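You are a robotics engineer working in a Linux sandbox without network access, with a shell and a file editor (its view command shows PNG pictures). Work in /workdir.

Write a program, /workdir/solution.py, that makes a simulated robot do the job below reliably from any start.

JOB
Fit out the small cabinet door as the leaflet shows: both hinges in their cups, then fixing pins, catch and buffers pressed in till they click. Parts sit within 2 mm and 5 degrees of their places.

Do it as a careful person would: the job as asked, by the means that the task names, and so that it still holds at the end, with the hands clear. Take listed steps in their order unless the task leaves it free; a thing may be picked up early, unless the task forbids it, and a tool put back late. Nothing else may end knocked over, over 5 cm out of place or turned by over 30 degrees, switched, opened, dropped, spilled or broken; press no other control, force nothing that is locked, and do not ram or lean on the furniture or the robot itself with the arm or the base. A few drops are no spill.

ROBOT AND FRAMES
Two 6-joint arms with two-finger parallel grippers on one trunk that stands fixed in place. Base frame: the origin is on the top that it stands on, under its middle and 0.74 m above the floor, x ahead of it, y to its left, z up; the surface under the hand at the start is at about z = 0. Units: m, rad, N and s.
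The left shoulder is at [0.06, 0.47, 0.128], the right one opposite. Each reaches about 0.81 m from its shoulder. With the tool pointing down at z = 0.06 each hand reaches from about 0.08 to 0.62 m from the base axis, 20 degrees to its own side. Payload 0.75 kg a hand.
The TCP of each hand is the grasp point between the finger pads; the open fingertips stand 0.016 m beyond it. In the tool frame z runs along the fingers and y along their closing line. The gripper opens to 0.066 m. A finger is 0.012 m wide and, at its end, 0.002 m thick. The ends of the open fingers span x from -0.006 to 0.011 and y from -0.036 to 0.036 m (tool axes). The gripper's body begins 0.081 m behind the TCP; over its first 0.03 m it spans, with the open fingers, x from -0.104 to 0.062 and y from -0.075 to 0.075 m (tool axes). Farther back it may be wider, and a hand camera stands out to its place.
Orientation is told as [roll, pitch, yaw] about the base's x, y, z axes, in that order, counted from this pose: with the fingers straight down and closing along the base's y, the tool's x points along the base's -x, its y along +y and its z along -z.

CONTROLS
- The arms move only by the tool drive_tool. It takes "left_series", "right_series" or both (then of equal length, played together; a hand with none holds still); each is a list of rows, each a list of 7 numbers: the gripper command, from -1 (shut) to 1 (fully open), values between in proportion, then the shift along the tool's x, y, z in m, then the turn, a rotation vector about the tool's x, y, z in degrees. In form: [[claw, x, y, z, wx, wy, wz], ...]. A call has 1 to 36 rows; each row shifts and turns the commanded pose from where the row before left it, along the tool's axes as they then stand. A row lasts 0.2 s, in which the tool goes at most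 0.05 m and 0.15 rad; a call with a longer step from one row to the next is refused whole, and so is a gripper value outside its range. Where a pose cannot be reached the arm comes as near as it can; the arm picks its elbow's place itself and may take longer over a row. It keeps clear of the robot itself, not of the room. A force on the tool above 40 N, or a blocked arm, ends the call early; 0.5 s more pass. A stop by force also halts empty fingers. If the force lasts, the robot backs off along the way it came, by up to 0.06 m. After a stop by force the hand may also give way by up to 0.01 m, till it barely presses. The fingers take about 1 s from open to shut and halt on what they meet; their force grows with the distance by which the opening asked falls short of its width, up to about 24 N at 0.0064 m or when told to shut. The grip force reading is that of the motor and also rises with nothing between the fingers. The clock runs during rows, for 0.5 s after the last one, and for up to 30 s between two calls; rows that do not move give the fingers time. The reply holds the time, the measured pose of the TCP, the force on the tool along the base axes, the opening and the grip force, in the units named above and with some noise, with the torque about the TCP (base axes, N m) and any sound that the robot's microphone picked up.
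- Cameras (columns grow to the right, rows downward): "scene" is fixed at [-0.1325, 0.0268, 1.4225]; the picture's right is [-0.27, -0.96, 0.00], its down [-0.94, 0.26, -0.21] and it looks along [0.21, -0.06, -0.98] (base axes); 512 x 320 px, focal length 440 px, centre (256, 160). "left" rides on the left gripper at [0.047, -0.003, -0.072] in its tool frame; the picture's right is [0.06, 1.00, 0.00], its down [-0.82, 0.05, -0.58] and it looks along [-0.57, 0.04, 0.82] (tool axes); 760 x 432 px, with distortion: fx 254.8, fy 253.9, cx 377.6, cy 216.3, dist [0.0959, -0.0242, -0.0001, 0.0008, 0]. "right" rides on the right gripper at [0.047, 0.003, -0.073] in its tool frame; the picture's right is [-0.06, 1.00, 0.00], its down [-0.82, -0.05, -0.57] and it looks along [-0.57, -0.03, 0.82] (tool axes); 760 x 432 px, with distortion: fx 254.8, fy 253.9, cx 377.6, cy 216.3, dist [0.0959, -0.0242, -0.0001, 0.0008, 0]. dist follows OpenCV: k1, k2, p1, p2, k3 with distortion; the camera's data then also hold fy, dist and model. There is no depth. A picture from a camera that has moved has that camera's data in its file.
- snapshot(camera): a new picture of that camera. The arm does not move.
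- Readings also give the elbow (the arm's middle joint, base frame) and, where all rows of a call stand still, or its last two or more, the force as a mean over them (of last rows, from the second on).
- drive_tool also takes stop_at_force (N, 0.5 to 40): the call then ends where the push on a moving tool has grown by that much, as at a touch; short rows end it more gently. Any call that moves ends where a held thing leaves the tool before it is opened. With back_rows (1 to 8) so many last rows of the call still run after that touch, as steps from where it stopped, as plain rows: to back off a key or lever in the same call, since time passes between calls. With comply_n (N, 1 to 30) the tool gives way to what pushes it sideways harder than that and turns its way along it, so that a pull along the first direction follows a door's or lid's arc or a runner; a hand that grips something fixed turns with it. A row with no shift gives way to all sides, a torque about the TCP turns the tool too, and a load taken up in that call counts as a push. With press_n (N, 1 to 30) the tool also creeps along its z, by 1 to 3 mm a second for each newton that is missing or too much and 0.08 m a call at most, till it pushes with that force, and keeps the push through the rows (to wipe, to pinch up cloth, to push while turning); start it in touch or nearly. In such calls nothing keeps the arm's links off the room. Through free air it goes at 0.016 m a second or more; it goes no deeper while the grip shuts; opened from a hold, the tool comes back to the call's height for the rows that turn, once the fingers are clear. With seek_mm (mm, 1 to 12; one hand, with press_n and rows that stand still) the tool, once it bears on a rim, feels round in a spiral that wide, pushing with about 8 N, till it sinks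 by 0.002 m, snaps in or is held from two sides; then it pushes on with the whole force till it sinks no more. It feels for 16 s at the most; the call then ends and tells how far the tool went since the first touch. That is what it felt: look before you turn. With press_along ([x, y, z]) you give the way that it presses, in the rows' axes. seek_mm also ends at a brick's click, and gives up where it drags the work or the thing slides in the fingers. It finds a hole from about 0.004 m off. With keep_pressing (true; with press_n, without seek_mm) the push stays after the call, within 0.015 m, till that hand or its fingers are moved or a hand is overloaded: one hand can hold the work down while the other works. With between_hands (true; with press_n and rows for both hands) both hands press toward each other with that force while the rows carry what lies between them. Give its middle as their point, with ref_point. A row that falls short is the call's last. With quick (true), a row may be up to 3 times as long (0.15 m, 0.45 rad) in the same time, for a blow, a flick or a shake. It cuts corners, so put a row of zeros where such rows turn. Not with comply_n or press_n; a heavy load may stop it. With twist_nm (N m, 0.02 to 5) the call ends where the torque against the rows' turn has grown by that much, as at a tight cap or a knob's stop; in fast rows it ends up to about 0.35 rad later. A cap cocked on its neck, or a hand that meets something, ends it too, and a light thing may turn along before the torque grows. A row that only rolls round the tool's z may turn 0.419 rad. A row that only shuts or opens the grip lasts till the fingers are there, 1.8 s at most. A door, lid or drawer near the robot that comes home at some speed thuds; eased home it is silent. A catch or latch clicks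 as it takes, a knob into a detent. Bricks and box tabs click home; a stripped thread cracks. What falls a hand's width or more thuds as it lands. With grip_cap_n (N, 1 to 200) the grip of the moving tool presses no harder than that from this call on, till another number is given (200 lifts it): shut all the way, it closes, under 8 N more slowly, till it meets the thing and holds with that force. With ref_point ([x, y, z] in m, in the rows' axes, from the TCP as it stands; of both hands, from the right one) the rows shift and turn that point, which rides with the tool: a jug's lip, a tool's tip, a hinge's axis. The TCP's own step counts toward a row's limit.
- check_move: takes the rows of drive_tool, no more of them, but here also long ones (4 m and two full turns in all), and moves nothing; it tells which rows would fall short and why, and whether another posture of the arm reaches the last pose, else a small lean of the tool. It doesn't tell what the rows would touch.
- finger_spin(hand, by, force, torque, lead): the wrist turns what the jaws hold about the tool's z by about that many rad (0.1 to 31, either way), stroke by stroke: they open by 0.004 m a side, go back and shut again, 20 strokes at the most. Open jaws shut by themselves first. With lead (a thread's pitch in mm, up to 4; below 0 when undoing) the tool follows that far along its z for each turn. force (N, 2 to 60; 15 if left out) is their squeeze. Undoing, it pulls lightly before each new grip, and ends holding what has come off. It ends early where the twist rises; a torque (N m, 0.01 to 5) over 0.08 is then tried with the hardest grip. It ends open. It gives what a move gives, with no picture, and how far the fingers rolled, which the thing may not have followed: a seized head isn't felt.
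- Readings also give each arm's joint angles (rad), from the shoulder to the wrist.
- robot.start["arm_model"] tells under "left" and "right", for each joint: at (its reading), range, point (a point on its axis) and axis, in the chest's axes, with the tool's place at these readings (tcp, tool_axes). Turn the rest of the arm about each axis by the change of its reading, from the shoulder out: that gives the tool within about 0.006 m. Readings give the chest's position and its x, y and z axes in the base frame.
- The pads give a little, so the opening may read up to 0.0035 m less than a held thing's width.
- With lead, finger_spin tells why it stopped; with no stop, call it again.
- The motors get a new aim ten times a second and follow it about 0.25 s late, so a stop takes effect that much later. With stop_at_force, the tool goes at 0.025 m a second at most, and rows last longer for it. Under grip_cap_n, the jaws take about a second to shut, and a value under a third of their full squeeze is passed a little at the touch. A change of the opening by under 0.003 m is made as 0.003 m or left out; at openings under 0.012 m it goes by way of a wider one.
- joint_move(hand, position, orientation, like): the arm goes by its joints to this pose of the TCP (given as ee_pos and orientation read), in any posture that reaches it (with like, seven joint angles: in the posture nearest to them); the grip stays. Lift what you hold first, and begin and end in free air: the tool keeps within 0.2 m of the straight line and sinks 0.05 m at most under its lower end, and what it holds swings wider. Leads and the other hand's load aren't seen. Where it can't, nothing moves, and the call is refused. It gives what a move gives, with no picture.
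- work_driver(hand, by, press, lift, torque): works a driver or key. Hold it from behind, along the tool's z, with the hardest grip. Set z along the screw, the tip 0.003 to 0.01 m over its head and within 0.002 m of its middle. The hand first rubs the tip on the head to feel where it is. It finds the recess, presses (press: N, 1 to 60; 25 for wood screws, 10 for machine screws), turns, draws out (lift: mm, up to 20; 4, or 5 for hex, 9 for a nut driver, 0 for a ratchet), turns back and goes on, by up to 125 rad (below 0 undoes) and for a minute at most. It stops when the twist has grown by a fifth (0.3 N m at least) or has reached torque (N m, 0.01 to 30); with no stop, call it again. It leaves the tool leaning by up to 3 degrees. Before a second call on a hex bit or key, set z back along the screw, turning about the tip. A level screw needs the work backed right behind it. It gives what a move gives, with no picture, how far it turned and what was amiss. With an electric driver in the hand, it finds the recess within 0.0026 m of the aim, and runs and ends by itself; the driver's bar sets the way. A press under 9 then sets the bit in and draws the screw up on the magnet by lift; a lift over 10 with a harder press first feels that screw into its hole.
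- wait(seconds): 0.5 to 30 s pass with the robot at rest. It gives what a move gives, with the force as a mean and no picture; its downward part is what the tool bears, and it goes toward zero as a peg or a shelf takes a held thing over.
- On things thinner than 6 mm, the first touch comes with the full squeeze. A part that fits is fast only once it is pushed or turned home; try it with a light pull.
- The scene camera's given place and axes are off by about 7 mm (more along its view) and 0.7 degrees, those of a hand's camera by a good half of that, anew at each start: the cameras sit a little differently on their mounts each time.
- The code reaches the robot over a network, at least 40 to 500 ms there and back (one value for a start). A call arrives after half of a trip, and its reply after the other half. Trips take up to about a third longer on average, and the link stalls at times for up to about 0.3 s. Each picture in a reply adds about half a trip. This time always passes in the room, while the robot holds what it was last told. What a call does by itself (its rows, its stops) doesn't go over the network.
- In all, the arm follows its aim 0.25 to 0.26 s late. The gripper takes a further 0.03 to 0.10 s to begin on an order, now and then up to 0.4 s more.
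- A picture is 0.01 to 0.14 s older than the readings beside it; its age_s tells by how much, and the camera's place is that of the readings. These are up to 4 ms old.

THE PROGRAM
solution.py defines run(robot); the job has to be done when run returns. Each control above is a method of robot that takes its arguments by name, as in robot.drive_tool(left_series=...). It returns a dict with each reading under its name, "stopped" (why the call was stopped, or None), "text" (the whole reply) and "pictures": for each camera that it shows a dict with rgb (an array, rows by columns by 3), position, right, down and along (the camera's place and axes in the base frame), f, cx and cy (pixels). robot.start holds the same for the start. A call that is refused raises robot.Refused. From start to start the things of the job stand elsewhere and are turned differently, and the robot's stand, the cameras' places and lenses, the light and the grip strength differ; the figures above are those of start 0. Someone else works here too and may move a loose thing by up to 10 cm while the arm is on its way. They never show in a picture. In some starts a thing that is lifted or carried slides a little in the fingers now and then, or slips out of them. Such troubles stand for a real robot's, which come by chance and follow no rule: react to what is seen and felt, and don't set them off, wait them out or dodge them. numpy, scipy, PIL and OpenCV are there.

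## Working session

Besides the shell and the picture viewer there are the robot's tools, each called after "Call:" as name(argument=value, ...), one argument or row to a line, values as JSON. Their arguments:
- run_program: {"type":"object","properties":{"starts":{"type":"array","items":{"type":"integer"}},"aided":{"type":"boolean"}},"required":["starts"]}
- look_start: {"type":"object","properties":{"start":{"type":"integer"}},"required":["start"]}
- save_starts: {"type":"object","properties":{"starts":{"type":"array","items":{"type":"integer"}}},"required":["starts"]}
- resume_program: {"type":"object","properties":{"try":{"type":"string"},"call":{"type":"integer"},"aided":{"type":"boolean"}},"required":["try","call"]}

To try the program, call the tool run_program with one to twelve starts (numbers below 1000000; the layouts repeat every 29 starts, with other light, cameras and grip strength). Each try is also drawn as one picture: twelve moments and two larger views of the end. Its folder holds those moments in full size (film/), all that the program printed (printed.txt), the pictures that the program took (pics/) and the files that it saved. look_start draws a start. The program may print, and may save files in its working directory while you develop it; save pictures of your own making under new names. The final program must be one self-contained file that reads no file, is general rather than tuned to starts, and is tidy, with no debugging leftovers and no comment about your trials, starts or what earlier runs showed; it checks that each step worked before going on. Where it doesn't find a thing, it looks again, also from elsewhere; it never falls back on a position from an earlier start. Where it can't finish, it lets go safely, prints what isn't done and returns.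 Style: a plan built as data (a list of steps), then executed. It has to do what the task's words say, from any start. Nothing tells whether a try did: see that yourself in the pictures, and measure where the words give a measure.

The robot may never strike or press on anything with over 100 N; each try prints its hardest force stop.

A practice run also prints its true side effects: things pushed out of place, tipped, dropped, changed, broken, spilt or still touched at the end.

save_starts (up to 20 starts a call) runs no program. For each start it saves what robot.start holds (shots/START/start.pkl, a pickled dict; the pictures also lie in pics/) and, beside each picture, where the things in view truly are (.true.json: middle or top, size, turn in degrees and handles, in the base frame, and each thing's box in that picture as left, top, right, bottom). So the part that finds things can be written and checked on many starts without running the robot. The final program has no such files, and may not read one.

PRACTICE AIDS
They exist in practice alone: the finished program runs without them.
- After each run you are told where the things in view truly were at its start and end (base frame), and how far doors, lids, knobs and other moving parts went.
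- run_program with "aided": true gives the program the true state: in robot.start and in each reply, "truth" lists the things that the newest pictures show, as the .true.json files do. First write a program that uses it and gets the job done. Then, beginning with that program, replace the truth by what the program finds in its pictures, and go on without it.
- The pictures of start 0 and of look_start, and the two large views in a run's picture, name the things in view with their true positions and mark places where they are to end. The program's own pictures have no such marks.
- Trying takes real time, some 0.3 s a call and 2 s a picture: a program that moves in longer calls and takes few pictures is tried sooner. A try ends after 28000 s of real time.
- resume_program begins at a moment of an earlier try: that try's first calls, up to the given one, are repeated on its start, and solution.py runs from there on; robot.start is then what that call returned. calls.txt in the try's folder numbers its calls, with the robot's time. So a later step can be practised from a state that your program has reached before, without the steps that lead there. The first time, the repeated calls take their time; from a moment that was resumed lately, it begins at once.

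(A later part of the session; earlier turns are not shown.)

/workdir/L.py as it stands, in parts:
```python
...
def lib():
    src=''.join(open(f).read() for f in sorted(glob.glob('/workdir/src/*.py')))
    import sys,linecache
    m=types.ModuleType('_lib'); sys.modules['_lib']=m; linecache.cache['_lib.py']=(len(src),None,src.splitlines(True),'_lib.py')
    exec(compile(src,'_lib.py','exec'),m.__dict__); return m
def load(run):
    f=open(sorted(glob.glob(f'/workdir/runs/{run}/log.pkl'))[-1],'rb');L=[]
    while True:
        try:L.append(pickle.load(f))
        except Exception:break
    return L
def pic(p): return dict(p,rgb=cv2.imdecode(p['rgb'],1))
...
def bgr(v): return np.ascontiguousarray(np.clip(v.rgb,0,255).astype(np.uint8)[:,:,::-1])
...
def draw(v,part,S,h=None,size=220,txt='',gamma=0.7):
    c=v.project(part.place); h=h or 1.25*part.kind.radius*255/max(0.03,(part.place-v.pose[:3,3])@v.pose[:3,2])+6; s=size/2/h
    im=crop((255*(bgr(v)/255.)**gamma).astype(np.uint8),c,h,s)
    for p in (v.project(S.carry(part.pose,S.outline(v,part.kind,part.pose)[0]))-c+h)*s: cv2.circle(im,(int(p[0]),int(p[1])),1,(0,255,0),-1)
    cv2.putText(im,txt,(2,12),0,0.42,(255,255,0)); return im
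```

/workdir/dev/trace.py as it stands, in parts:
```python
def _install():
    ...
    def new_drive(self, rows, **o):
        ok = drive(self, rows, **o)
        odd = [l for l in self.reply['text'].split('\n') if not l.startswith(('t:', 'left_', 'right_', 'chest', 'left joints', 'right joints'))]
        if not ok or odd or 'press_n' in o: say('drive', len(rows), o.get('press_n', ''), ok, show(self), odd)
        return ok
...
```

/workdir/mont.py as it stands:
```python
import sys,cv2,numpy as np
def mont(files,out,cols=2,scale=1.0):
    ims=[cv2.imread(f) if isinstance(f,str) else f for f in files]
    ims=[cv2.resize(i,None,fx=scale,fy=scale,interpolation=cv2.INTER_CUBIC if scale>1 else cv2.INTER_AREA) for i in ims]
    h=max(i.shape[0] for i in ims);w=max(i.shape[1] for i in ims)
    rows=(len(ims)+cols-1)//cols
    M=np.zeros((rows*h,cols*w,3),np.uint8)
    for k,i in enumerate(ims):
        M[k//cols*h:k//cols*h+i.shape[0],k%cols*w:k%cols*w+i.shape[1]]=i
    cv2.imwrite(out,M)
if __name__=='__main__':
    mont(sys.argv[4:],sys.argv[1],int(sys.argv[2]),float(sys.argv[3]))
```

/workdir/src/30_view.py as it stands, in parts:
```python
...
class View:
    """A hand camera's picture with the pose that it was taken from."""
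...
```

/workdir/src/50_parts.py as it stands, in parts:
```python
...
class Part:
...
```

View /workdir/runs/012_start10/film.png

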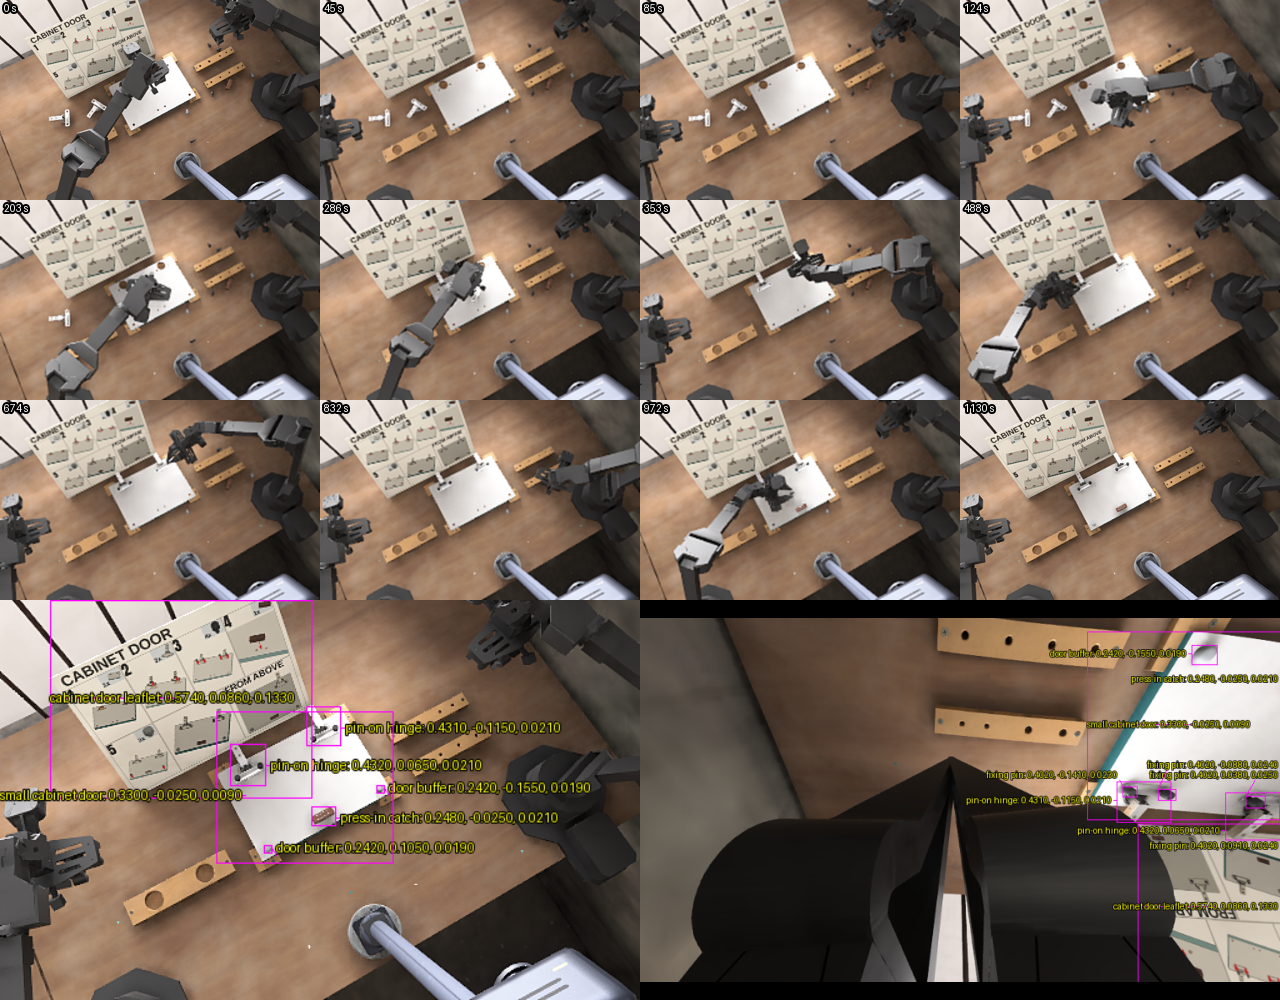

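```bash
cd /workdir; awk '/insert\(/{p=1} /fit\(|recover/{p=0} p' runs/012_start10/trace.txt | awk '$1>330' | grep -v " look \| look_in_hand\|pressings" | cut -c1-200 | sed 's/  */ /g' | head -120
```

```text
 349 475 insert(left[321.0 -10.4 66.7] w10.9 F[0.1, 0.2, -2.6], [399.2 94.1 20.0] az-180 t0)
 351 483 moved left [399.1 106.0 53.6] az90 t38
 352 483 fit pin@[398.2 91.5 41.9] m0.35 yaw-270 zx[0.02, 0.01, 1.0] moved [-0.0 -1.0 0.7] [0.9, 0.2, 0.0]
 354 485 settle([399.1 107.1 44.7] az90 t39, [-2.8 0.1 24.3]) -> 0.0007 left[399.1 106.7 44.5] w10.9 F[1.1, -1.0, 0.8]
 355 485 fit pin@[398.5 93.4 36.1] m0.38 yaw90 zx[0.02, 0.0, 1.0] moved [0.1 0.1 0.3] [0.6, -0.1, -0.0]
 361 492 settle([399.0 107.1 43.3] az90 t39, [-2.8 -0.0 23.9]) -> 0.0008 left[398.9 106.2 44.0] w10.9 F[2.5, -2.6, -1.0]
 362 494 lower(left[398.9 106.2 44.0] w10.9 F[2.5, -2.6, -1.0], [399.0 107.1 34.3] az90 t39, 0.0020) -> 0.0016 left[398.2 108.2 35.9] w10.9 F[1.1, 0.1, 4.7]
 363 495 lower(left[398.2 108.2 35.9] w10.9 F[1.1, 0.1, 4.7], [399.0 107.1 35.2] az90 t39, 0.0020) -> 0.0004 left[398.3 108.2 35.6] w10.9 F[-4.9, 3.5, 4.6]
 365 498 let_go(left[398.3 108.2 35.6] w10.9 F[-4.9, 3.5, 4.6]) -> pin@[398.4 95.3 26.6] m1.00 yaw-270 zx[0.0, -0.0, 1.0] left[397.4 109.4 63.7] w19.8 F[0.1, 0.2, -1.8]
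 365 498 insert -> pin@[399.2 94.1 18.7] m1.00 yaw-270 zx[0.0, 0.0, 1.0] left[397.4 109.4 63.7] w19.8 F[0.1, 0.2, -1.8]
 365 498 press(pin@[399.2 94.1 18.7] m1.00 yaw-270 zx[0.0, 0.0, 1.0])
 367 502 moved left [402.2 94.1 76.0] az-0 t0
 375 509 settle([402.2 94.1 58.0] az-0 t0, <3:0.0030 0>) -> 0.0004 left[402.2 94.2 58.5] w0.0 F[-1.3, 1.0, -1.1]
 376 511 lower(left[402.2 94.2 58.5] w0.0 F[-1.3, 1.0, -1.1], [402.2 94.1 49.0] az-0 t0, 0.0020) -> 0.0033 left[401.9 92.7 52.3] w0.0 F[-0.7, -0.8, 7.2]
 377 514 drive 10 25 True left[402.1 89.5 49.9] w0.0 F[-5.4, 4.3, 24.9] []
 379 516 press -> 0.0039 
 419 570 insert(left[320.4 -9.9 67.1] w11.2 F[0.6, 0.1, -2.1], [399.6 42.1 20.0] az-180 t0)
 421 574 moved left [391.7 34.0 54.5] az-135 t38
 422 574 fit pin@[399.9 42.0 41.8] m0.26 yaw-135 zx[0.02, -0.0, 1.0] moved [0.3 0.4 0.4] [-0.5, 0.4, -0.0]
 428 581 settle([391.3 33.5 46.0] az-135 t38, [-4.3 -0.1 24.7]) -> 0.0006 left[391.3 33.8 45.3] w10.9 F[-1.7, 5.1, -0.2]
 429 581 fit pin@[400.3 41.8 35.2] m0.34 yaw-135 zx[-0.01, 0.01, 1.0] moved [0.1 0.0 0.2] [-0.1, 0.1, 0.0]
 437 591 settle([391.2 33.5 44.8] az-135 t39, [-4.1 -0.0 24.6]) -> 0.0024 left[391.1 32.3 47.5] w10.9 F[-2.3, 5.4, -1.5]
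 438 593 lower(left[391.1 32.3 47.5] w10.9 F[-2.3, 5.4, -1.5], [391.2 33.5 35.8] az-135 t39, 0.0020) -> -0.0001 left[390.9 33.2 35.6] w10.9 F[-2.5, 2.6, 3.5]
 439 594 lower(left[390.9 33.2 35.6] w10.9 F[-2.5, 2.6, 3.5], [391.2 33.5 35.3] az-135 t39, 0.0020) -> 0.0000 left[391.1 33.2 35.3] w10.9 F[-2.6, 5.2, 3.6]
 441 597 let_go(left[391.1 33.2 35.3] w10.9 F[-2.6, 5.2, 3.6]) -> pin@[399.6 41.8 24.9] m1.00 yaw-135 zx[-0.0, 0.0, 1.0] left[390.9 34.3 63.2] w19.8 F[0.2, -0.3, -1.7]
 441 597 insert -> pin@[399.6 42.1 18.7] m1.00 yaw-135 zx[0.0, 0.0, 1.0] left[390.9 34.3 63.2] w19.8 F[0.2, -0.3, -1.7]
 441 597 press(pin@[399.6 42.1 18.7] m1.00 yaw-135 zx[0.0, 0.0, 1.0])
 443 603 moved left [402.6 42.1 76.0] az-0 t0
 454 614 settle([402.6 42.1 58.0] az-0 t0, <3:0.0030 0>) -> 0.0029 left[401.3 44.6 56.7] w0.0 F[2.5, -2.5, 0.6]
 455 615 lower(left[401.3 44.6 56.7] w0.0 F[2.5, -2.5, 0.6], [402.6 42.1 49.0] az-0 t0, 0.0020) -> 0.0032 left[402.5 43.4 52.2] w0.0 F[-4.3, 5.4, 5.5]
 456 618 drive 10 25 True left[404.9 38.0 51.8] w0.0 F[-4.3, 6.4, 26.0] []
 458 620 press -> 0.0058 
 497 667 insert(right[323.8 -32.7 65.1] w10.9 F[-0.5, 0.2, -1.8], [401.1 -137.9 20.0] az-180 t0)
 499 674 moved right [401.2 -149.1 55.0] az-90 t37
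 500 674 fit pin@[401.8 -137.9 43.5] m0.34 yaw-89 zx[0.02, 0.01, 1.0] moved [0.7 -0.0 0.6] [-1.2, -0.2, -0.0]
 501 676 settle([400.6 -149.3 46.2] az-90 t38, [-4.7 0.7 24.6]) -> 0.0005 right[400.8 -149.0 45.7] w10.9 F[-0.6, 0.6, 0.7]
 502 676 fit pin@[402.1 -136.8 35.3] m0.32 yaw-90 zx[-0.0, -0.01, 1.0] moved [-0.3 0.3 -0.5] [0.6, 0.3, -0.0]
 507 682 settle([400.8 -149.6 45.9] az-89 t38, [-4.7 0.4 25.3]) -> 0.0006 right[401.1 -148.9 46.2] w10.9 F[0.5, 1.2, 0.0]
 508 684 lower(right[401.1 -148.9 46.2] w10.9 F[0.5, 1.2, 0.0], [400.8 -149.6 36.9] az-89 t38, 0.0020) -> 0.0031 right[401.6 -149.3 40.0] w10.9 F[-0.9, -0.9, 5.3]
 510 685 fit pin@[400.6 -138.2 33.5] m0.32 yaw-90 zx[0.0, -0.01, 1.0] moved [-0.1 0.1 -0.2] [0.1, 0.4, -0.1]
 514 690 settle([400.8 -149.7 47.1] az-89 t38, [-4.8 0.2 25.5]) -> 0.0006 right[400.8 -149.1 46.8] w10.9 F[1.9, 1.7, -1.3]
 515 690 fit pin@[401.4 -136.7 35.2] m0.32 yaw-90 zx[0.01, -0.0, 1.0] moved [0.1 -0.1 0.1] [-0.5, 0.1, -0.0]
 518 694 settle([400.7 -149.7 45.9] az-89 t38, [-4.9 0.3 25.3]) -> 0.0004 right[400.8 -149.6 46.4] w10.9 F[1.4, 1.2, -0.1]
 519 695 lower(right[400.8 -149.6 46.4] w10.9 F[1.4, 1.2, -0.1], [400.7 -149.7 36.9] az-89 t38, 0.0020) -> 0.0014 right[400.8 -149.6 38.4] w10.9 F[-1.3, -1.9, 3.6]
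 520 696 lower(right[400.8 -149.6 38.4] w10.9 F[-1.3, -1.9, 3.6], [400.7 -149.7 35.4] az-89 t38, 0.0020) -> 0.0015 right[400.6 -149.7 37.0] w10.9 F[-2.7, -3.9, 5.5]
 522 699 let_go(right[400.6 -149.7 37.0] w10.9 F[-2.7, -3.9, 5.5]) -> pin@[401.1 -137.8 25.4] m1.00 yaw-90 zx[-0.0, -0.0, 1.0] right[400.6 -149.7 66.0] w19.8 F[-0.1, -0.7, -1.7]
 522 699 insert -> pin@[401.1 -137.9 18.7] m1.00 yaw-90 zx[0.0, 0.0, 1.0] right[400.6 -149.7 66.0] w19.8 F[-0.1, -0.7, -1.7]
 522 699 press(pin@[401.1 -137.9 18.7] m1.00 yaw-90 zx[0.0, 0.0, 1.0])
 524 704 moved right [404.1 -137.9 76.0] az-0 t0
 531 709 settle([404.1 -137.9 58.0] az-0 t0, <3:0.0030 0>) -> 0.0005 right[404.1 -137.4 57.9] w0.0 F[-1.6, -2.0, 1.4]
 532 711 lower(right[404.1 -137.4 57.9] w0.0 F[-1.6, -2.0, 1.4], [404.1 -137.9 49.0] az-0 t0, 0.0020) -> 0.0038 right[404.9 -136.0 52.8] w0.0 F[0.9, 2.6, 7.9]
 533 713 drive 10 25 True right[405.5 -134.2 50.7] w0.0 F[-5.5, -2.3, 25.0] []
 535 716 press -> 0.0047 
 576 763 insert(left[321.7 -9.9 66.9] w10.9 F[-1.3, 0.2, -2.0], [400.7 -85.9 20.0] az-180 t0)
 578 769 moved left [391.0 -80.4 54.1] az150 t38
 579 769 fit pin@[401.0 -84.4 40.0] m0.28 yaw-209 zx[0.0, -0.0, 1.0] moved [0.5 -0.5 -0.2] [-0.3, -0.7, -0.0]
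 587 778 settle([390.7 -79.9 46.4] az151 t37, [-4.1 0.2 24.9]) -> 0.0012 left[390.0 -80.1 45.0] w10.9 F[-1.7, 4.7, -0.1]
 588 778 fit pin@[400.1 -86.5 33.8] m0.30 yaw-209 zx[-0.01, 0.0, 1.0] moved [0.1 0.0 -0.3] [-0.3, -0.8, -0.0]
 592 783 settle([390.7 -80.0 45.9] az151 t36, [-4.1 0.1 25.3]) -> 0.0007 left[390.7 -79.7 45.3] w10.9 F[0.3, -0.7, 1.0]
 593 785 lower(left[390.7 -79.7 45.3] w10.9 F[0.3, -0.7, 1.0], [390.7 -80.0 36.9] az151 t36, 0.0020) -> 0.0015 left[390.3 -79.6 38.4] w10.9 F[-3.8, 5.5, 1.8]
 594 786 lower(left[390.3 -79.6 38.4] w10.9 F[-3.8, 5.5, 1.8], [390.7 -80.0 35.7] az151 t36, 0.0020) -> 0.0021 left[390.3 -79.8 37.8] w10.9 F[-3.9, 8.1, 3.6]
 596 789 let_go(left[390.3 -79.8 37.8] w10.9 F[-3.9, 8.1, 3.6]) -> pin@[400.3 -85.6 26.2] m1.00 yaw-209 zx[-0.0, -0.0, 1.0] left[389.0 -79.2 66.6] w19.8 F[-0.3, -0.1, -1.5]
 596 789 insert -> pin@[400.7 -85.9 18.7] m1.00 yaw-210 zx[0.0, 0.0, 1.0] left[389.0 -79.2 66.6] w19.8 F[-0.3, -0.1, -1.5]
 596 789 press(pin@[400.7 -85.9 18.7] m1.00 yaw-210 zx[0.0, 0.0, 1.0])
 599 798 moved left [300.0 400.0 230.0] az-10 t0
 601 801 moved right [403.7 -85.9 76.0] az-0 t0
 607 806 settle([403.7 -85.9 58.0] az-0 t0, <3:0.0030 0>) -> 0.0006 right[403.9 -85.3 58.1] w0.0 F[2.2, 1.5, -0.5]
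 608 808 lower(right[403.9 -85.3 58.1] w0.0 F[2.2, 1.5, -0.5], [403.7 -85.9 49.0] az-0 t0, 0.0020) -> 0.0042 right[404.6 -84.3 53.2] w0.0 F[0.0, 0.3, 6.9]
 609 811 drive 10 25 True right[404.4 -81.7 51.6] w0.0 F[-5.3, -2.9, 25.3] []
 611 813 press -> 0.0056 
 662 880 insert(right[321.6 -28.3 67.9] w44.9 F[-0.6, 0.0, -2.4], [247.0 -23.1 18.0] az-180 t0)
 664 885 drive 25 True right[257.4 -22.8 50.3] w44.9 F[-3.4, -5.7, -0.7] ['stops so far: 1, the hardest at 51 N']
 664 885 moved right [257.9 -23.0 51.1] az0 t38
 665 885 fit catch@[247.6 -22.7 38.7] m0.85 yaw1 zx[-0.01, 0.0, 1.0] moved [0.3 0.4 -1.2] [-0.1, 0.7, 0.4]
 666 887 drive 3 True right[257.8 -24.0 45.1] w44.9 F[1.9, 2.3, -0.5] ['stops so far: 1, the hardest at 51 N']
 667 888 drive 3 True right[257.9 -23.8 44.9] w44.9 F[1.2, 1.2, 0.3] ['stops so far: 1, the hardest at 51 N']
 667 888 settle([257.4 -23.5 44.5] az0 t37, [-5.2 0.4 24.3]) -> 0.0006 right[257.9 -23.8 44.9] w44.9 F[1.2, 1.2, 0.3]
 668 888 fit catch@[247.5 -23.2 32.6] m0.81 yaw0 zx[0.03, 0.01, 1.0] moved [-0.2 0.4 -1.3] [0.6, -1.9, -0.3]
 669 889 drive 3 True right[257.9 -24.2 45.0] w44.9 F[-0.4, -1.4, -0.9] ['stops so far: 1, the hardest at 51 N']
 670 890 drive 3 True right[257.9 -24.0 45.2] w44.9 F[-0.7, -1.3, -0.7] ['stops so far: 1, the hardest at 51 N']
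 671 892 drive 3 True right[257.5 -23.4 45.2] w44.9 F[-0.6, 0.8, 0.3] ['stops so far: 1, the hardest at 51 N']
 672 893 drive 3 True right[257.4 -23.5 45.0] w44.9 F[1.1, 1.3, 0.4] ['stops so far: 1, the hardest at 51 N']
 673 894 drive 3 True right[257.6 -24.4 44.6] w44.9 F[-3.7, -5.0, -0.1] ['stops so far: 1, the hardest at 51 N']
 674 895 drive 3 True right[258.1 -23.8 45.1] w44.9 F[-2.3, -3.6, 0.0] ['stops so far: 1, the hardest at 51 N']
 674 895 settle([258.0 -23.8 44.5] az0 t39, [-6.1 0.9 25.2]) -> 0.0006 right[258.1 -23.8 45.1] w44.9 F[-2.3, -3.6, 0.0]
 675 897 drive 5 True right[257.7 -23.9 35.3] w44.9 F[-1.3, 0.0, 1.6] ['stops so far: 1, the hardest at 51 N']
 675 897 lower(right[258.1 -23.8 45.1] w44.9 F[-2.3, -3.6, 0.0], [258.0 -23.8 35.5] az0 t39, 0.0020) -> -0.0002 right[257.7 -23.9 35.3] w44.9 F[-1.3, 0.0, 1.6]
 676 898 drive 1 True right[257.6 -23.8 32.7] w44.9 F[-4.3, -5.0, 1.9] ['stops so far: 1, the hardest at 51 N']
 676 898 lower(right[257.7 -23.9 35.3] w44.9 F[-1.3, 0.0, 1.6], [258.0 -23.8 33.4] az0 t39, 0.0020) -> -0.0007 right[257.6 -23.8 32.7] w44.9 F[-4.3, -5.0, 1.9]
 677 899 drive 1 True right[257.6 -24.0 32.7] w54.1 F[1.0, 1.9, 0.5] ['stops so far: 1, the hardest at 51 N']
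 678 901 drive 4 True right[258.4 -24.3 65.6] w53.8 F[2.8, 5.1, -0.1] ['stops so far: 1, the hardest at 51 N']
 678 901 let_go(right[257.6 -23.8 32.7] w44.9 F[-4.3, -5.0, 1.9]) -> catch@[246.6 -23.2 20.5] m1.00 yaw0 zx[-0.01, -0.0, 1.0] right[258.4 -24.3 65.6] w53.8 F[2.8, 5.1, -0.1]
 678 901 insert -> catch@[247.0 -23.1 19.2] m1.00 yaw0 zx[0.0, 0.0, 1.0] right[258.4 -24.3 65.6] w53.8 F[2.8, 5.1, -0.1]
 678 901 press(catch@[247.0 -23.1 19.2] m1.00 yaw0 zx[0.0, 0.0, 1.0])
 680 903 drive 7 True right[249.5 -21.9 78.0] w0.0 F[1.6, 5.2, 0.1] ['stops so far: 1, the hardest at 51 N']
 680 903 moved right [250.0 -23.1 76.4] az-0 t0
 682 904 drive 2 True right[250.3 -22.9 60.4] w0.0 F[0.6, 0.8, 1.1] ['stops so far: 1, the hardest at 51 N']
 684 906 drive 3 True right[250.4 -23.0 59.3] w0.0 F[-0.9, 1.3, 0.8] ['stops so far: 1, the hardest at 51 N']
 685 907 drive 3 True right[250.7 -24.7 54.2] w0.0 F[0.2, 0.9, 0.4] ['stops so far: 1, the hardest at 51 N']
 686 908 drive 3 True right[250.7 -22.7 57.7] w0.0 F[2.6, 4.3, -0.6] ['stops so far: 1, the hardest at 51 N']
 687 909 drive 3 True right[249.5 -24.2 58.8] w0.0 F[2.0, 1.2, -1.1] ['stops so far: 1, the hardest at 51 N']
 688 910 drive 3 True right[250.2 -22.9 58.5] w0.0 F[1.9, 3.0, 0.2] ['stops so far: 1, the hardest at 51 N']
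 688 910 settle([250.0 -23.1 58.4] az-0 t0, <3:0.0030 0>) -> 0.0005 right[250.2 -22.9 58.5] w0.0 F[1.9, 3.0, 0.2]
 689 912 drive 5 True right[249.1 -24.3 48.8] w0.0 F[-1.5, -1.2, 4.7] ['stops so far: 1, the hardest at 51 N']
 689 912 lower(right[250.2 -22.9 58.5] w0.0 F[1.9, 3.0, 0.2], [250.0 -23.1 49.4] az-0 t0, 0.0020) -> -0.0006 right[249.1 -24.3 48.8] w0.0 F[-1.5, -1.2, 4.7]
 690 915 drive 10 25 True right[249.2 -24.3 48.0] w0.0 F[-4.3, -10.2, 24.6] ['heard: snap', 'stops so far: 1, the hardest at 51 N']
 691 916 drive 4 True right[249.1 -25.8 61.5] w0.0 F[-0.1, 0.0, -1.3] ['stops so far: 1, the hardest at 51 N']
 692 917 drive 2 True right[249.2 -25.2 77.7] w0.0 F[-0.6, -0.7, -2.6] ['stops so far: 1, the hardest at 51 N']
 692 917 press -> 0.0016 
 742 975 insert(left[320.3 -8.9 61.9] w13.5 F[-1.0, 0.3, -0.9], [239.9 106.8 18.0] az-180 t0)
 744 980 drive 25 True left[250.4 108.9 49.0] w13.5 F[-0.3, -0.4, -1.6] ['stops so far: 1, the hardest at 51 N']
 744 980 moved left [249.0 109.3 48.8] az15 t38
 745 980 fit buffer@[240.6 105.1 39.8] m0.42 yaw15 zx[0.01, -0.0, 1.0] moved [-0.1 -0.0 0.2] [0.2, -0.3, -0.1]
 746 982 drive 3 True left[248.8 109.2 39.8] w13.5 F[-2.3, 1.6, 0.2] ['stops so far: 1, the hardest at 51 N']
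 747 983 drive 3 True left[249.2 108.8 41.2] w13.5 F[0.3, -0.7, -2.8] ['stops so far: 1, the hardest at 51 N']
 748 984 drive 3 True left[248.9 109.1 39.6] w13.5 F[-0.8, 2.0, -0.8] ['stops so far: 1, the hardest at 51 N']
 749 985 drive 3 True left[248.9 108.8 41.3] w13.5 F[0.1, 0.1, -1.5] ['stops so far: 1, the hardest at 51 N']
 750 986 drive 3 True left[249.2 108.4 41.3] w13.5 F[2.8, -1.6, -1.7] ['stops so far: 1, the hardest at 51 N']
 751 988 drive 3 True left[250.1 109.6 40.5] w13.5 F[0.1, -0.5, -1.2] ['stops so far: 1, the hardest at 51 N']
 752 989 drive 3 True left[248.7 108.8 40.7] w13.5 F[1.6, 0.2, -1.3] ['stops so far: 1, the hardest at 51 N']
```

```bash
cd /workdir; sed -i "s/'left joints', 'right joints'))\]/'left joints', 'right joints', 'stops so far'))]/" dev/trace.py; for r in 10 0 13; do echo == $r; grep -v "True.*\['stops so far[^,]*, the hardest at [0-9]* N'\]$\|DUMMY" runs/012_start$r/trace.txt | grep -B1 -A1 "heard\|drive 10 25" | grep -v "^--" | cut -c1-170 | sed 's/  */ /g' ; grep "drive 10 25" runs/012_start$r/trace.txt | grep -v heard | wc -l; done; grep -h "drive.*False" runs/012_start*/trace.txt | cut -c1-400
```

```text
== 10
 376 511 lower(left[402.2 94.2 58.5] w0.0 F[-1.3, 1.0, -1.1], [402.2 94.1 49.0] az-0 t0, 0.0020) -> 0.0033 left[401.9 92.7 52.3] w0.0 F[-0.7, -0.8, 7.2]
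 377 514 drive 10 25 True left[402.1 89.5 49.9] w0.0 F[-5.4, 4.3, 24.9] []
 379 516 press -> 0.0039 
 455 615 lower(left[401.3 44.6 56.7] w0.0 F[2.5, -2.5, 0.6], [402.6 42.1 49.0] az-0 t0, 0.0020) -> 0.0032 left[402.5 43.4 52.2] w0.0 F[-4.3, 5.4, 5.5]
 456 618 drive 10 25 True left[404.9 38.0 51.8] w0.0 F[-4.3, 6.4, 26.0] []
 458 620 press -> 0.0058 
 532 711 lower(right[404.1 -137.4 57.9] w0.0 F[-1.6, -2.0, 1.4], [404.1 -137.9 49.0] az-0 t0, 0.0020) -> 0.0038 right[404.9 -136.0 52.8] w0.0 F[0.9, 2.6, 7.9]
 533 713 drive 10 25 True right[405.5 -134.2 50.7] w0.0 F[-5.5, -2.3, 25.0] []
 535 716 press -> 0.0047 
 608 808 lower(right[403.9 -85.3 58.1] w0.0 F[2.2, 1.5, -0.5], [403.7 -85.9 49.0] az-0 t0, 0.0020) -> 0.0042 right[404.6 -84.3 53.2] w0.0 F[0.0, 0.3, 6.9]
 609 811 drive 10 25 True right[404.4 -81.7 51.6] w0.0 F[-5.3, -2.9, 25.3] []
 611 813 press -> 0.0056 
 689 912 lower(right[250.2 -22.9 58.5] w0.0 F[1.9, 3.0, 0.2], [250.0 -23.1 49.4] az-0 t0, 0.0020) -> -0.0006 right[249.1 -24.3 48.8] w0.0 F[-1.5, -1.2, 4.7]
 690 915 drive 10 25 True right[249.2 -24.3 48.0] w0.0 F[-4.3, -10.2, 24.6] ['heard: snap', 'stops so far: 1, the hardest at 51 N']
 692 917 press -> 0.0016 
 770 1008 lower(left[243.0 106.6 56.1] w0.0 F[0.4, -0.4, 1.0], [242.9 106.8 47.5] az-0 t0, 0.0020) -> -0.0002 left[241.5 106.8 47.3] w0.0 F[-0.3, -0.3, 1.9]
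 771 1011 drive 10 25 True left[241.5 105.9 44.0] w0.0 F[-4.8, 8.5, 19.5] ['heard: snap', 'stops so far: 1, the hardest at 51 N']
 773 1013 press -> -0.0005 
 858 1123 lower(right[244.9 -153.2 56.4] w0.0 F[-0.1, -0.4, -0.9], [245.1 -153.2 47.5] az-0 t0, 0.0020) -> 0.0005 right[245.9 -151.6 48.0] w0.0 F[0.1, 0.6, 1.8]
 859 1125 drive 10 25 True right[245.7 -151.4 44.9] w0.0 F[-3.6, -5.3, 23.3] ['heard: snap', 'stops so far: 1, the hardest at 51 N']
 861 1128 press -> 0.0004 
4
== 0
 332 503 lower(left[354.4 140.1 57.7] w0.0 F[2.2, -2.1, -1.6], [354.4 140.2 49.0] az-0 t0, 0.0020) -> 0.0032 left[354.6 138.7 52.2] w0.0 F[-0.7, -2.0, 7.3]
 333 505 drive 10 25 True left[354.4 136.4 49.9] w0.0 F[-4.1, 2.6, 25.7] []
 335 508 press -> 0.0039 
 397 595 lower(left[354.3 88.3 57.4] w0.0 F[-1.4, 1.2, -1.2], [353.7 88.2 49.0] az-0 t0, 0.0020) -> 0.0033 left[354.9 88.3 52.3] w0.0 F[0.5, -1.8, 5.0]
 398 598 drive 10 25 True left[354.4 84.6 50.3] w0.0 F[-4.7, 4.4, 24.4] []
 400 600 press -> 0.0043 
 475 705 lower(right[351.2 -91.8 57.3] w0.0 F[-1.1, 0.7, -2.2], [351.2 -91.8 49.0] az-0 t0, 0.0020) -> 0.0050 right[353.2 -89.1 54.0] w0.0 F[-1.2, 1.4, 5.7]
 476 707 drive 10 25 True right[354.2 -87.7 52.1] w0.0 F[-5.0, -4.9, 24.9] []
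 478 710 press -> 0.0061 
 548 810 lower(right[352.0 -39.4 57.2] w0.0 F[0.8, 0.7, 1.0], [351.9 -39.8 49.0] az-0 t0, 0.0020) -> 0.0038 right[352.0 -39.4 52.8] w0.0 F[0.6, 1.4, 8.8]
 549 813 drive 10 25 True right[352.6 -37.2 51.4] w0.0 F[-4.7, -4.7, 28.3] []
 551 815 press -> 0.0054 
 621 914 lower(left[199.9 29.3 58.1] w0.0 F[-0.1, 0.8, 1.5], [199.9 29.4 49.1] az90 t12, 0.0020) -> -0.0010 left[199.2 28.7 48.1] w0.0 F[0.5, 0.1, 2.5]
 622 916 drive 10 25 True left[199.0 28.4 45.5] w0.0 F[1.3, 8.8, 23.5] ['heard: snap']
 624 919 press -> -0.0006 
 702 1023 lower(left[194.9 155.9 56.6] w0.0 F[-0.1, -0.4, -0.2], [195.5 156.5 47.5] az-0 t0, 0.0020) -> -0.0014 left[195.8 157.0 46.1] w0.0 F[0.0, -0.6, 1.8]
 703 1026 drive 10 25 True left[196.2 156.9 43.5] w0.0 F[-2.2, 6.8, 23.4] ['heard: snap']
 705 1028 press -> -0.0010 
 794 1142 lower(right[193.9 -105.5 56.0] w0.0 F[-0.1, -1.9, -1.5], [193.0 -104.9 47.2] az30 t12, 0.0020) -> -0.0014 right[194.0 -104.9 45.8] w0.0 F[-0.1, -3.5, 2.2]
 795 1145 drive 10 25 True right[195.1 -100.2 44.3] w0.0 F[-4.7, -11.6, 27.2] ['heard: snap']
 797 1147 press -> 0.0001 
4
== 13
 290 423 lower(left[357.9 139.4 58.0] w0.0 F[0.5, -1.2, -1.8], [357.4 139.2 49.0] az-0 t0, 0.0020) -> 0.0023 left[359.3 136.2 51.3] w0.0 F[1.6, -2.7, 8.7]
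 291 425 drive 10 25 True left[360.2 134.3 50.5] w0.0 F[-3.6, 0.1, 26.0] []
 293 428 press -> 0.0045 
 367 532 lower(left[357.3 86.7 58.1] w0.0 F[-1.3, 2.4, -0.1], [357.2 87.2 49.0] az-0 t0, 0.0020) -> 0.0048 left[358.7 84.8 53.8] w0.0 F[1.8, -2.6, 3.3]
 368 535 drive 10 25 True left[358.9 79.5 49.2] w0.0 F[-4.0, 0.4, 27.8] []
 370 537 press -> 0.0032 
 533 706 lower(left[204.7 23.1 57.5] w0.0 F[0.5, 0.2, 1.2], [205.1 23.0 49.1] az-60 t12, 0.0020) -> -0.0006 left[204.5 22.2 48.4] w0.0 F[1.0, -0.5, 3.5]
 534 708 drive 10 25 True left[204.6 21.6 47.0] w0.0 F[-0.8, 9.7, 24.1] ['heard: snap', 'stops so far: 1, the hardest at 48 N']
 536 710 press -> 0.0010 
 625 842 lower(left[198.1 153.6 56.6] w0.0 F[1.1, -2.8, -0.1], [198.3 154.0 47.5] az-0 t0, 0.0020) -> -0.0009 left[197.0 155.8 46.6] w0.0 F[0.8, -0.5, 2.2]
 626 844 drive 10 25 False left[197.6 155.7 44.2] w0.3 F[-0.3, 1.4, 2.6] ['heard: snap', 'stops so far: 2, the hardest at 48 N', 'stopped in row 5 (left hand): the 
 627 845 press -> -0.0003 
 698 940 lower(right[196.5 -107.6 55.9] w0.0 F[-0.2, -0.5, -0.2], [196.7 -107.5 47.5] az-30 t0, 0.0020) -> -0.0015 right[196.8 -108.4 46.0] w0.0 F[-0.3, 0.8, 4.1]
 699 942 drive 10 25 True right[196.7 -107.5 44.6] w0.0 F[-3.6, -5.4, 23.6] ['heard: snap', 'stops so far: 2, the hardest at 48 N']
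 701 945 press -> 0.0001 
2
 625    830     drive 1  False right[201.5 -327.6 18.2] w16.8 F[3.4, -0.5, 3.6] ['stops so far: 1, the hardest at 51 N', 'stopped in row 1 (right hand): the force on the tool passed its limit at 51 N (the readings are from after the stop); the commanded pose is now the measured one']
 381    549     drive 8  False right[168.7 -360.7 55.3] w64.3 F[12.4, 6.2, 2.2] ['stops so far: 1, the hardest at 48 N', "stopped in row 4 (right hand): the force on the tool passed its limit at 48 N (the readings are from after the stop) (hand on the robot's body); the commanded pose is now the measured one"]
 415    574     drive 11  False right[163.6 -358.2 50.6] w65.6 F[0.3, 0.7, 0.2] ["right hand out of reach, approached as far as the arm can: row 10 (row 10: the arm would meet the robot's body; short by 0.003 m and 0.087 rad)", 'stops so far: 1, the hardest at 48 N']
 626    844    drive 10 25 False left[197.6 155.7 44.2] w0.3 F[-0.3, 1.4, 2.6] ['heard: snap', 'stops so far: 2, the hardest at 48 N', 'stopped in row 5 (left hand): the force on the tool passed its limit at 42 N (the readings are from after the stop); the commanded pose is now the measured one']
```

```bash
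cd /workdir; cat >> L.py <<'E'
def tviews(L,S):
    """views of a traced run, by call number"""
    out={}
    for n,kw,o in L:
        if n=='snapshot': last=(o['pictures'][kw['camera']],o.get('truth'))
        if n=='note:view': out[o['n']]=(last,kw)
    return out
def tview(TV,n,S):
    (p,truth),kw=TV[n]; v=S.View(pic(p),kw['pose'],kw['q'],kw['mount'],kw['width'],kw['white']); v.kw=kw; v.truth=truth; v.n=n; return v
def KIND(S,name): return {k.name:k for k in S.KINDS}[name]
E
cat > fits.py <<'E'
"""fits.py run first last [tag] [kind]: crops of the fits in a range of calls"""
from L import *
import sys
S=lib(); L=load(sys.argv[1]); TV=tviews(L,S); a,b=int(sys.argv[2]),int(sys.argv[3]); tag=sys.argv[4] if len(sys.argv)>4 else ''; kind=sys.argv[5] if len(sys.argv)>5 else ''
ims=[]
for n,kw,o in L:
    if n=='note:fit' and a<=o['n']<=b and tag in kw['tag'] and kind in kw['kind']:
        for k in kw['views']:
            ims.append(draw(tview(TV,k,S),S.Part(KIND(S,kw['kind']),kw['after']),S,size=240,txt=f"{k} {kw['tag'][-14:]} {kw['match']:.2f}"))
mont(ims[:32],'v/m.png',min(8,len(ims)))
E
cat > show.py <<'E'
"""show.py run n n n ...: whole pictures"""
from L import *
import sys
S=lib(); L=load(sys.argv[1]); TV=tviews(L,S); ims=[]
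for k in map(int,sys.argv[2:]):
    im=(255*(bgr(tview(TV,k,S))/255.)**0.8).astype(np.uint8); cv2.putText(im,str(k),(5,420),0,0.7,(0,255,0)); ims.append(im)
mont(ims,'v/m.png',min(2,len(ims)))
E
grep " look " runs/012_start10/trace.txt | awk '$1>349 && $1<460' | cut -c1-60; python3 show.py 012_start10 355 368 370 429 444 446
```

```text
 352    483     look left[398.6 104.4 51.5] w10.9 F[4.0, -2.
 355    485     look left[398.7 106.5 45.2] w10.9 F[1.1, -1.
 368    502    look left[402.4 93.3 73.8] w0.0 F[-3.7, 3.7, 
 370    503    look left[403.5 94.0 62.7] w0.0 F[0.4, -0.6, 
 384    522    look right[229.1 -233.9 68.5] w66.0 F[1.7, -0
 387    525     look right[192.8 -252.8 72.6] w66.0 F[0.4, 3
 390    529     look right[207.5 -244.2 40.7] w25.4 F[-1.5, 
 399    541      look right[320.5 -14.2 57.8] w10.9 F[-2.1, 
 406    550    look right[310.1 7.9 88.0] w66.0 F[-0.7, 0.2,
 412    561    look left[323.3 -9.2 55.6] w25.1 F[-1.0, 2.1,
 422    574     look left[391.6 33.7 52.4] w10.9 F[-2.4, 4.0
 429    581     look left[391.4 33.6 45.4] w10.9 F[-1.7, 5.1
 444    603    look left[405.7 42.5 78.0] w0.0 F[4.6, -5.6, 
 446    604    look left[402.8 43.2 57.5] w0.0 F[-0.6, 0.8, 
```

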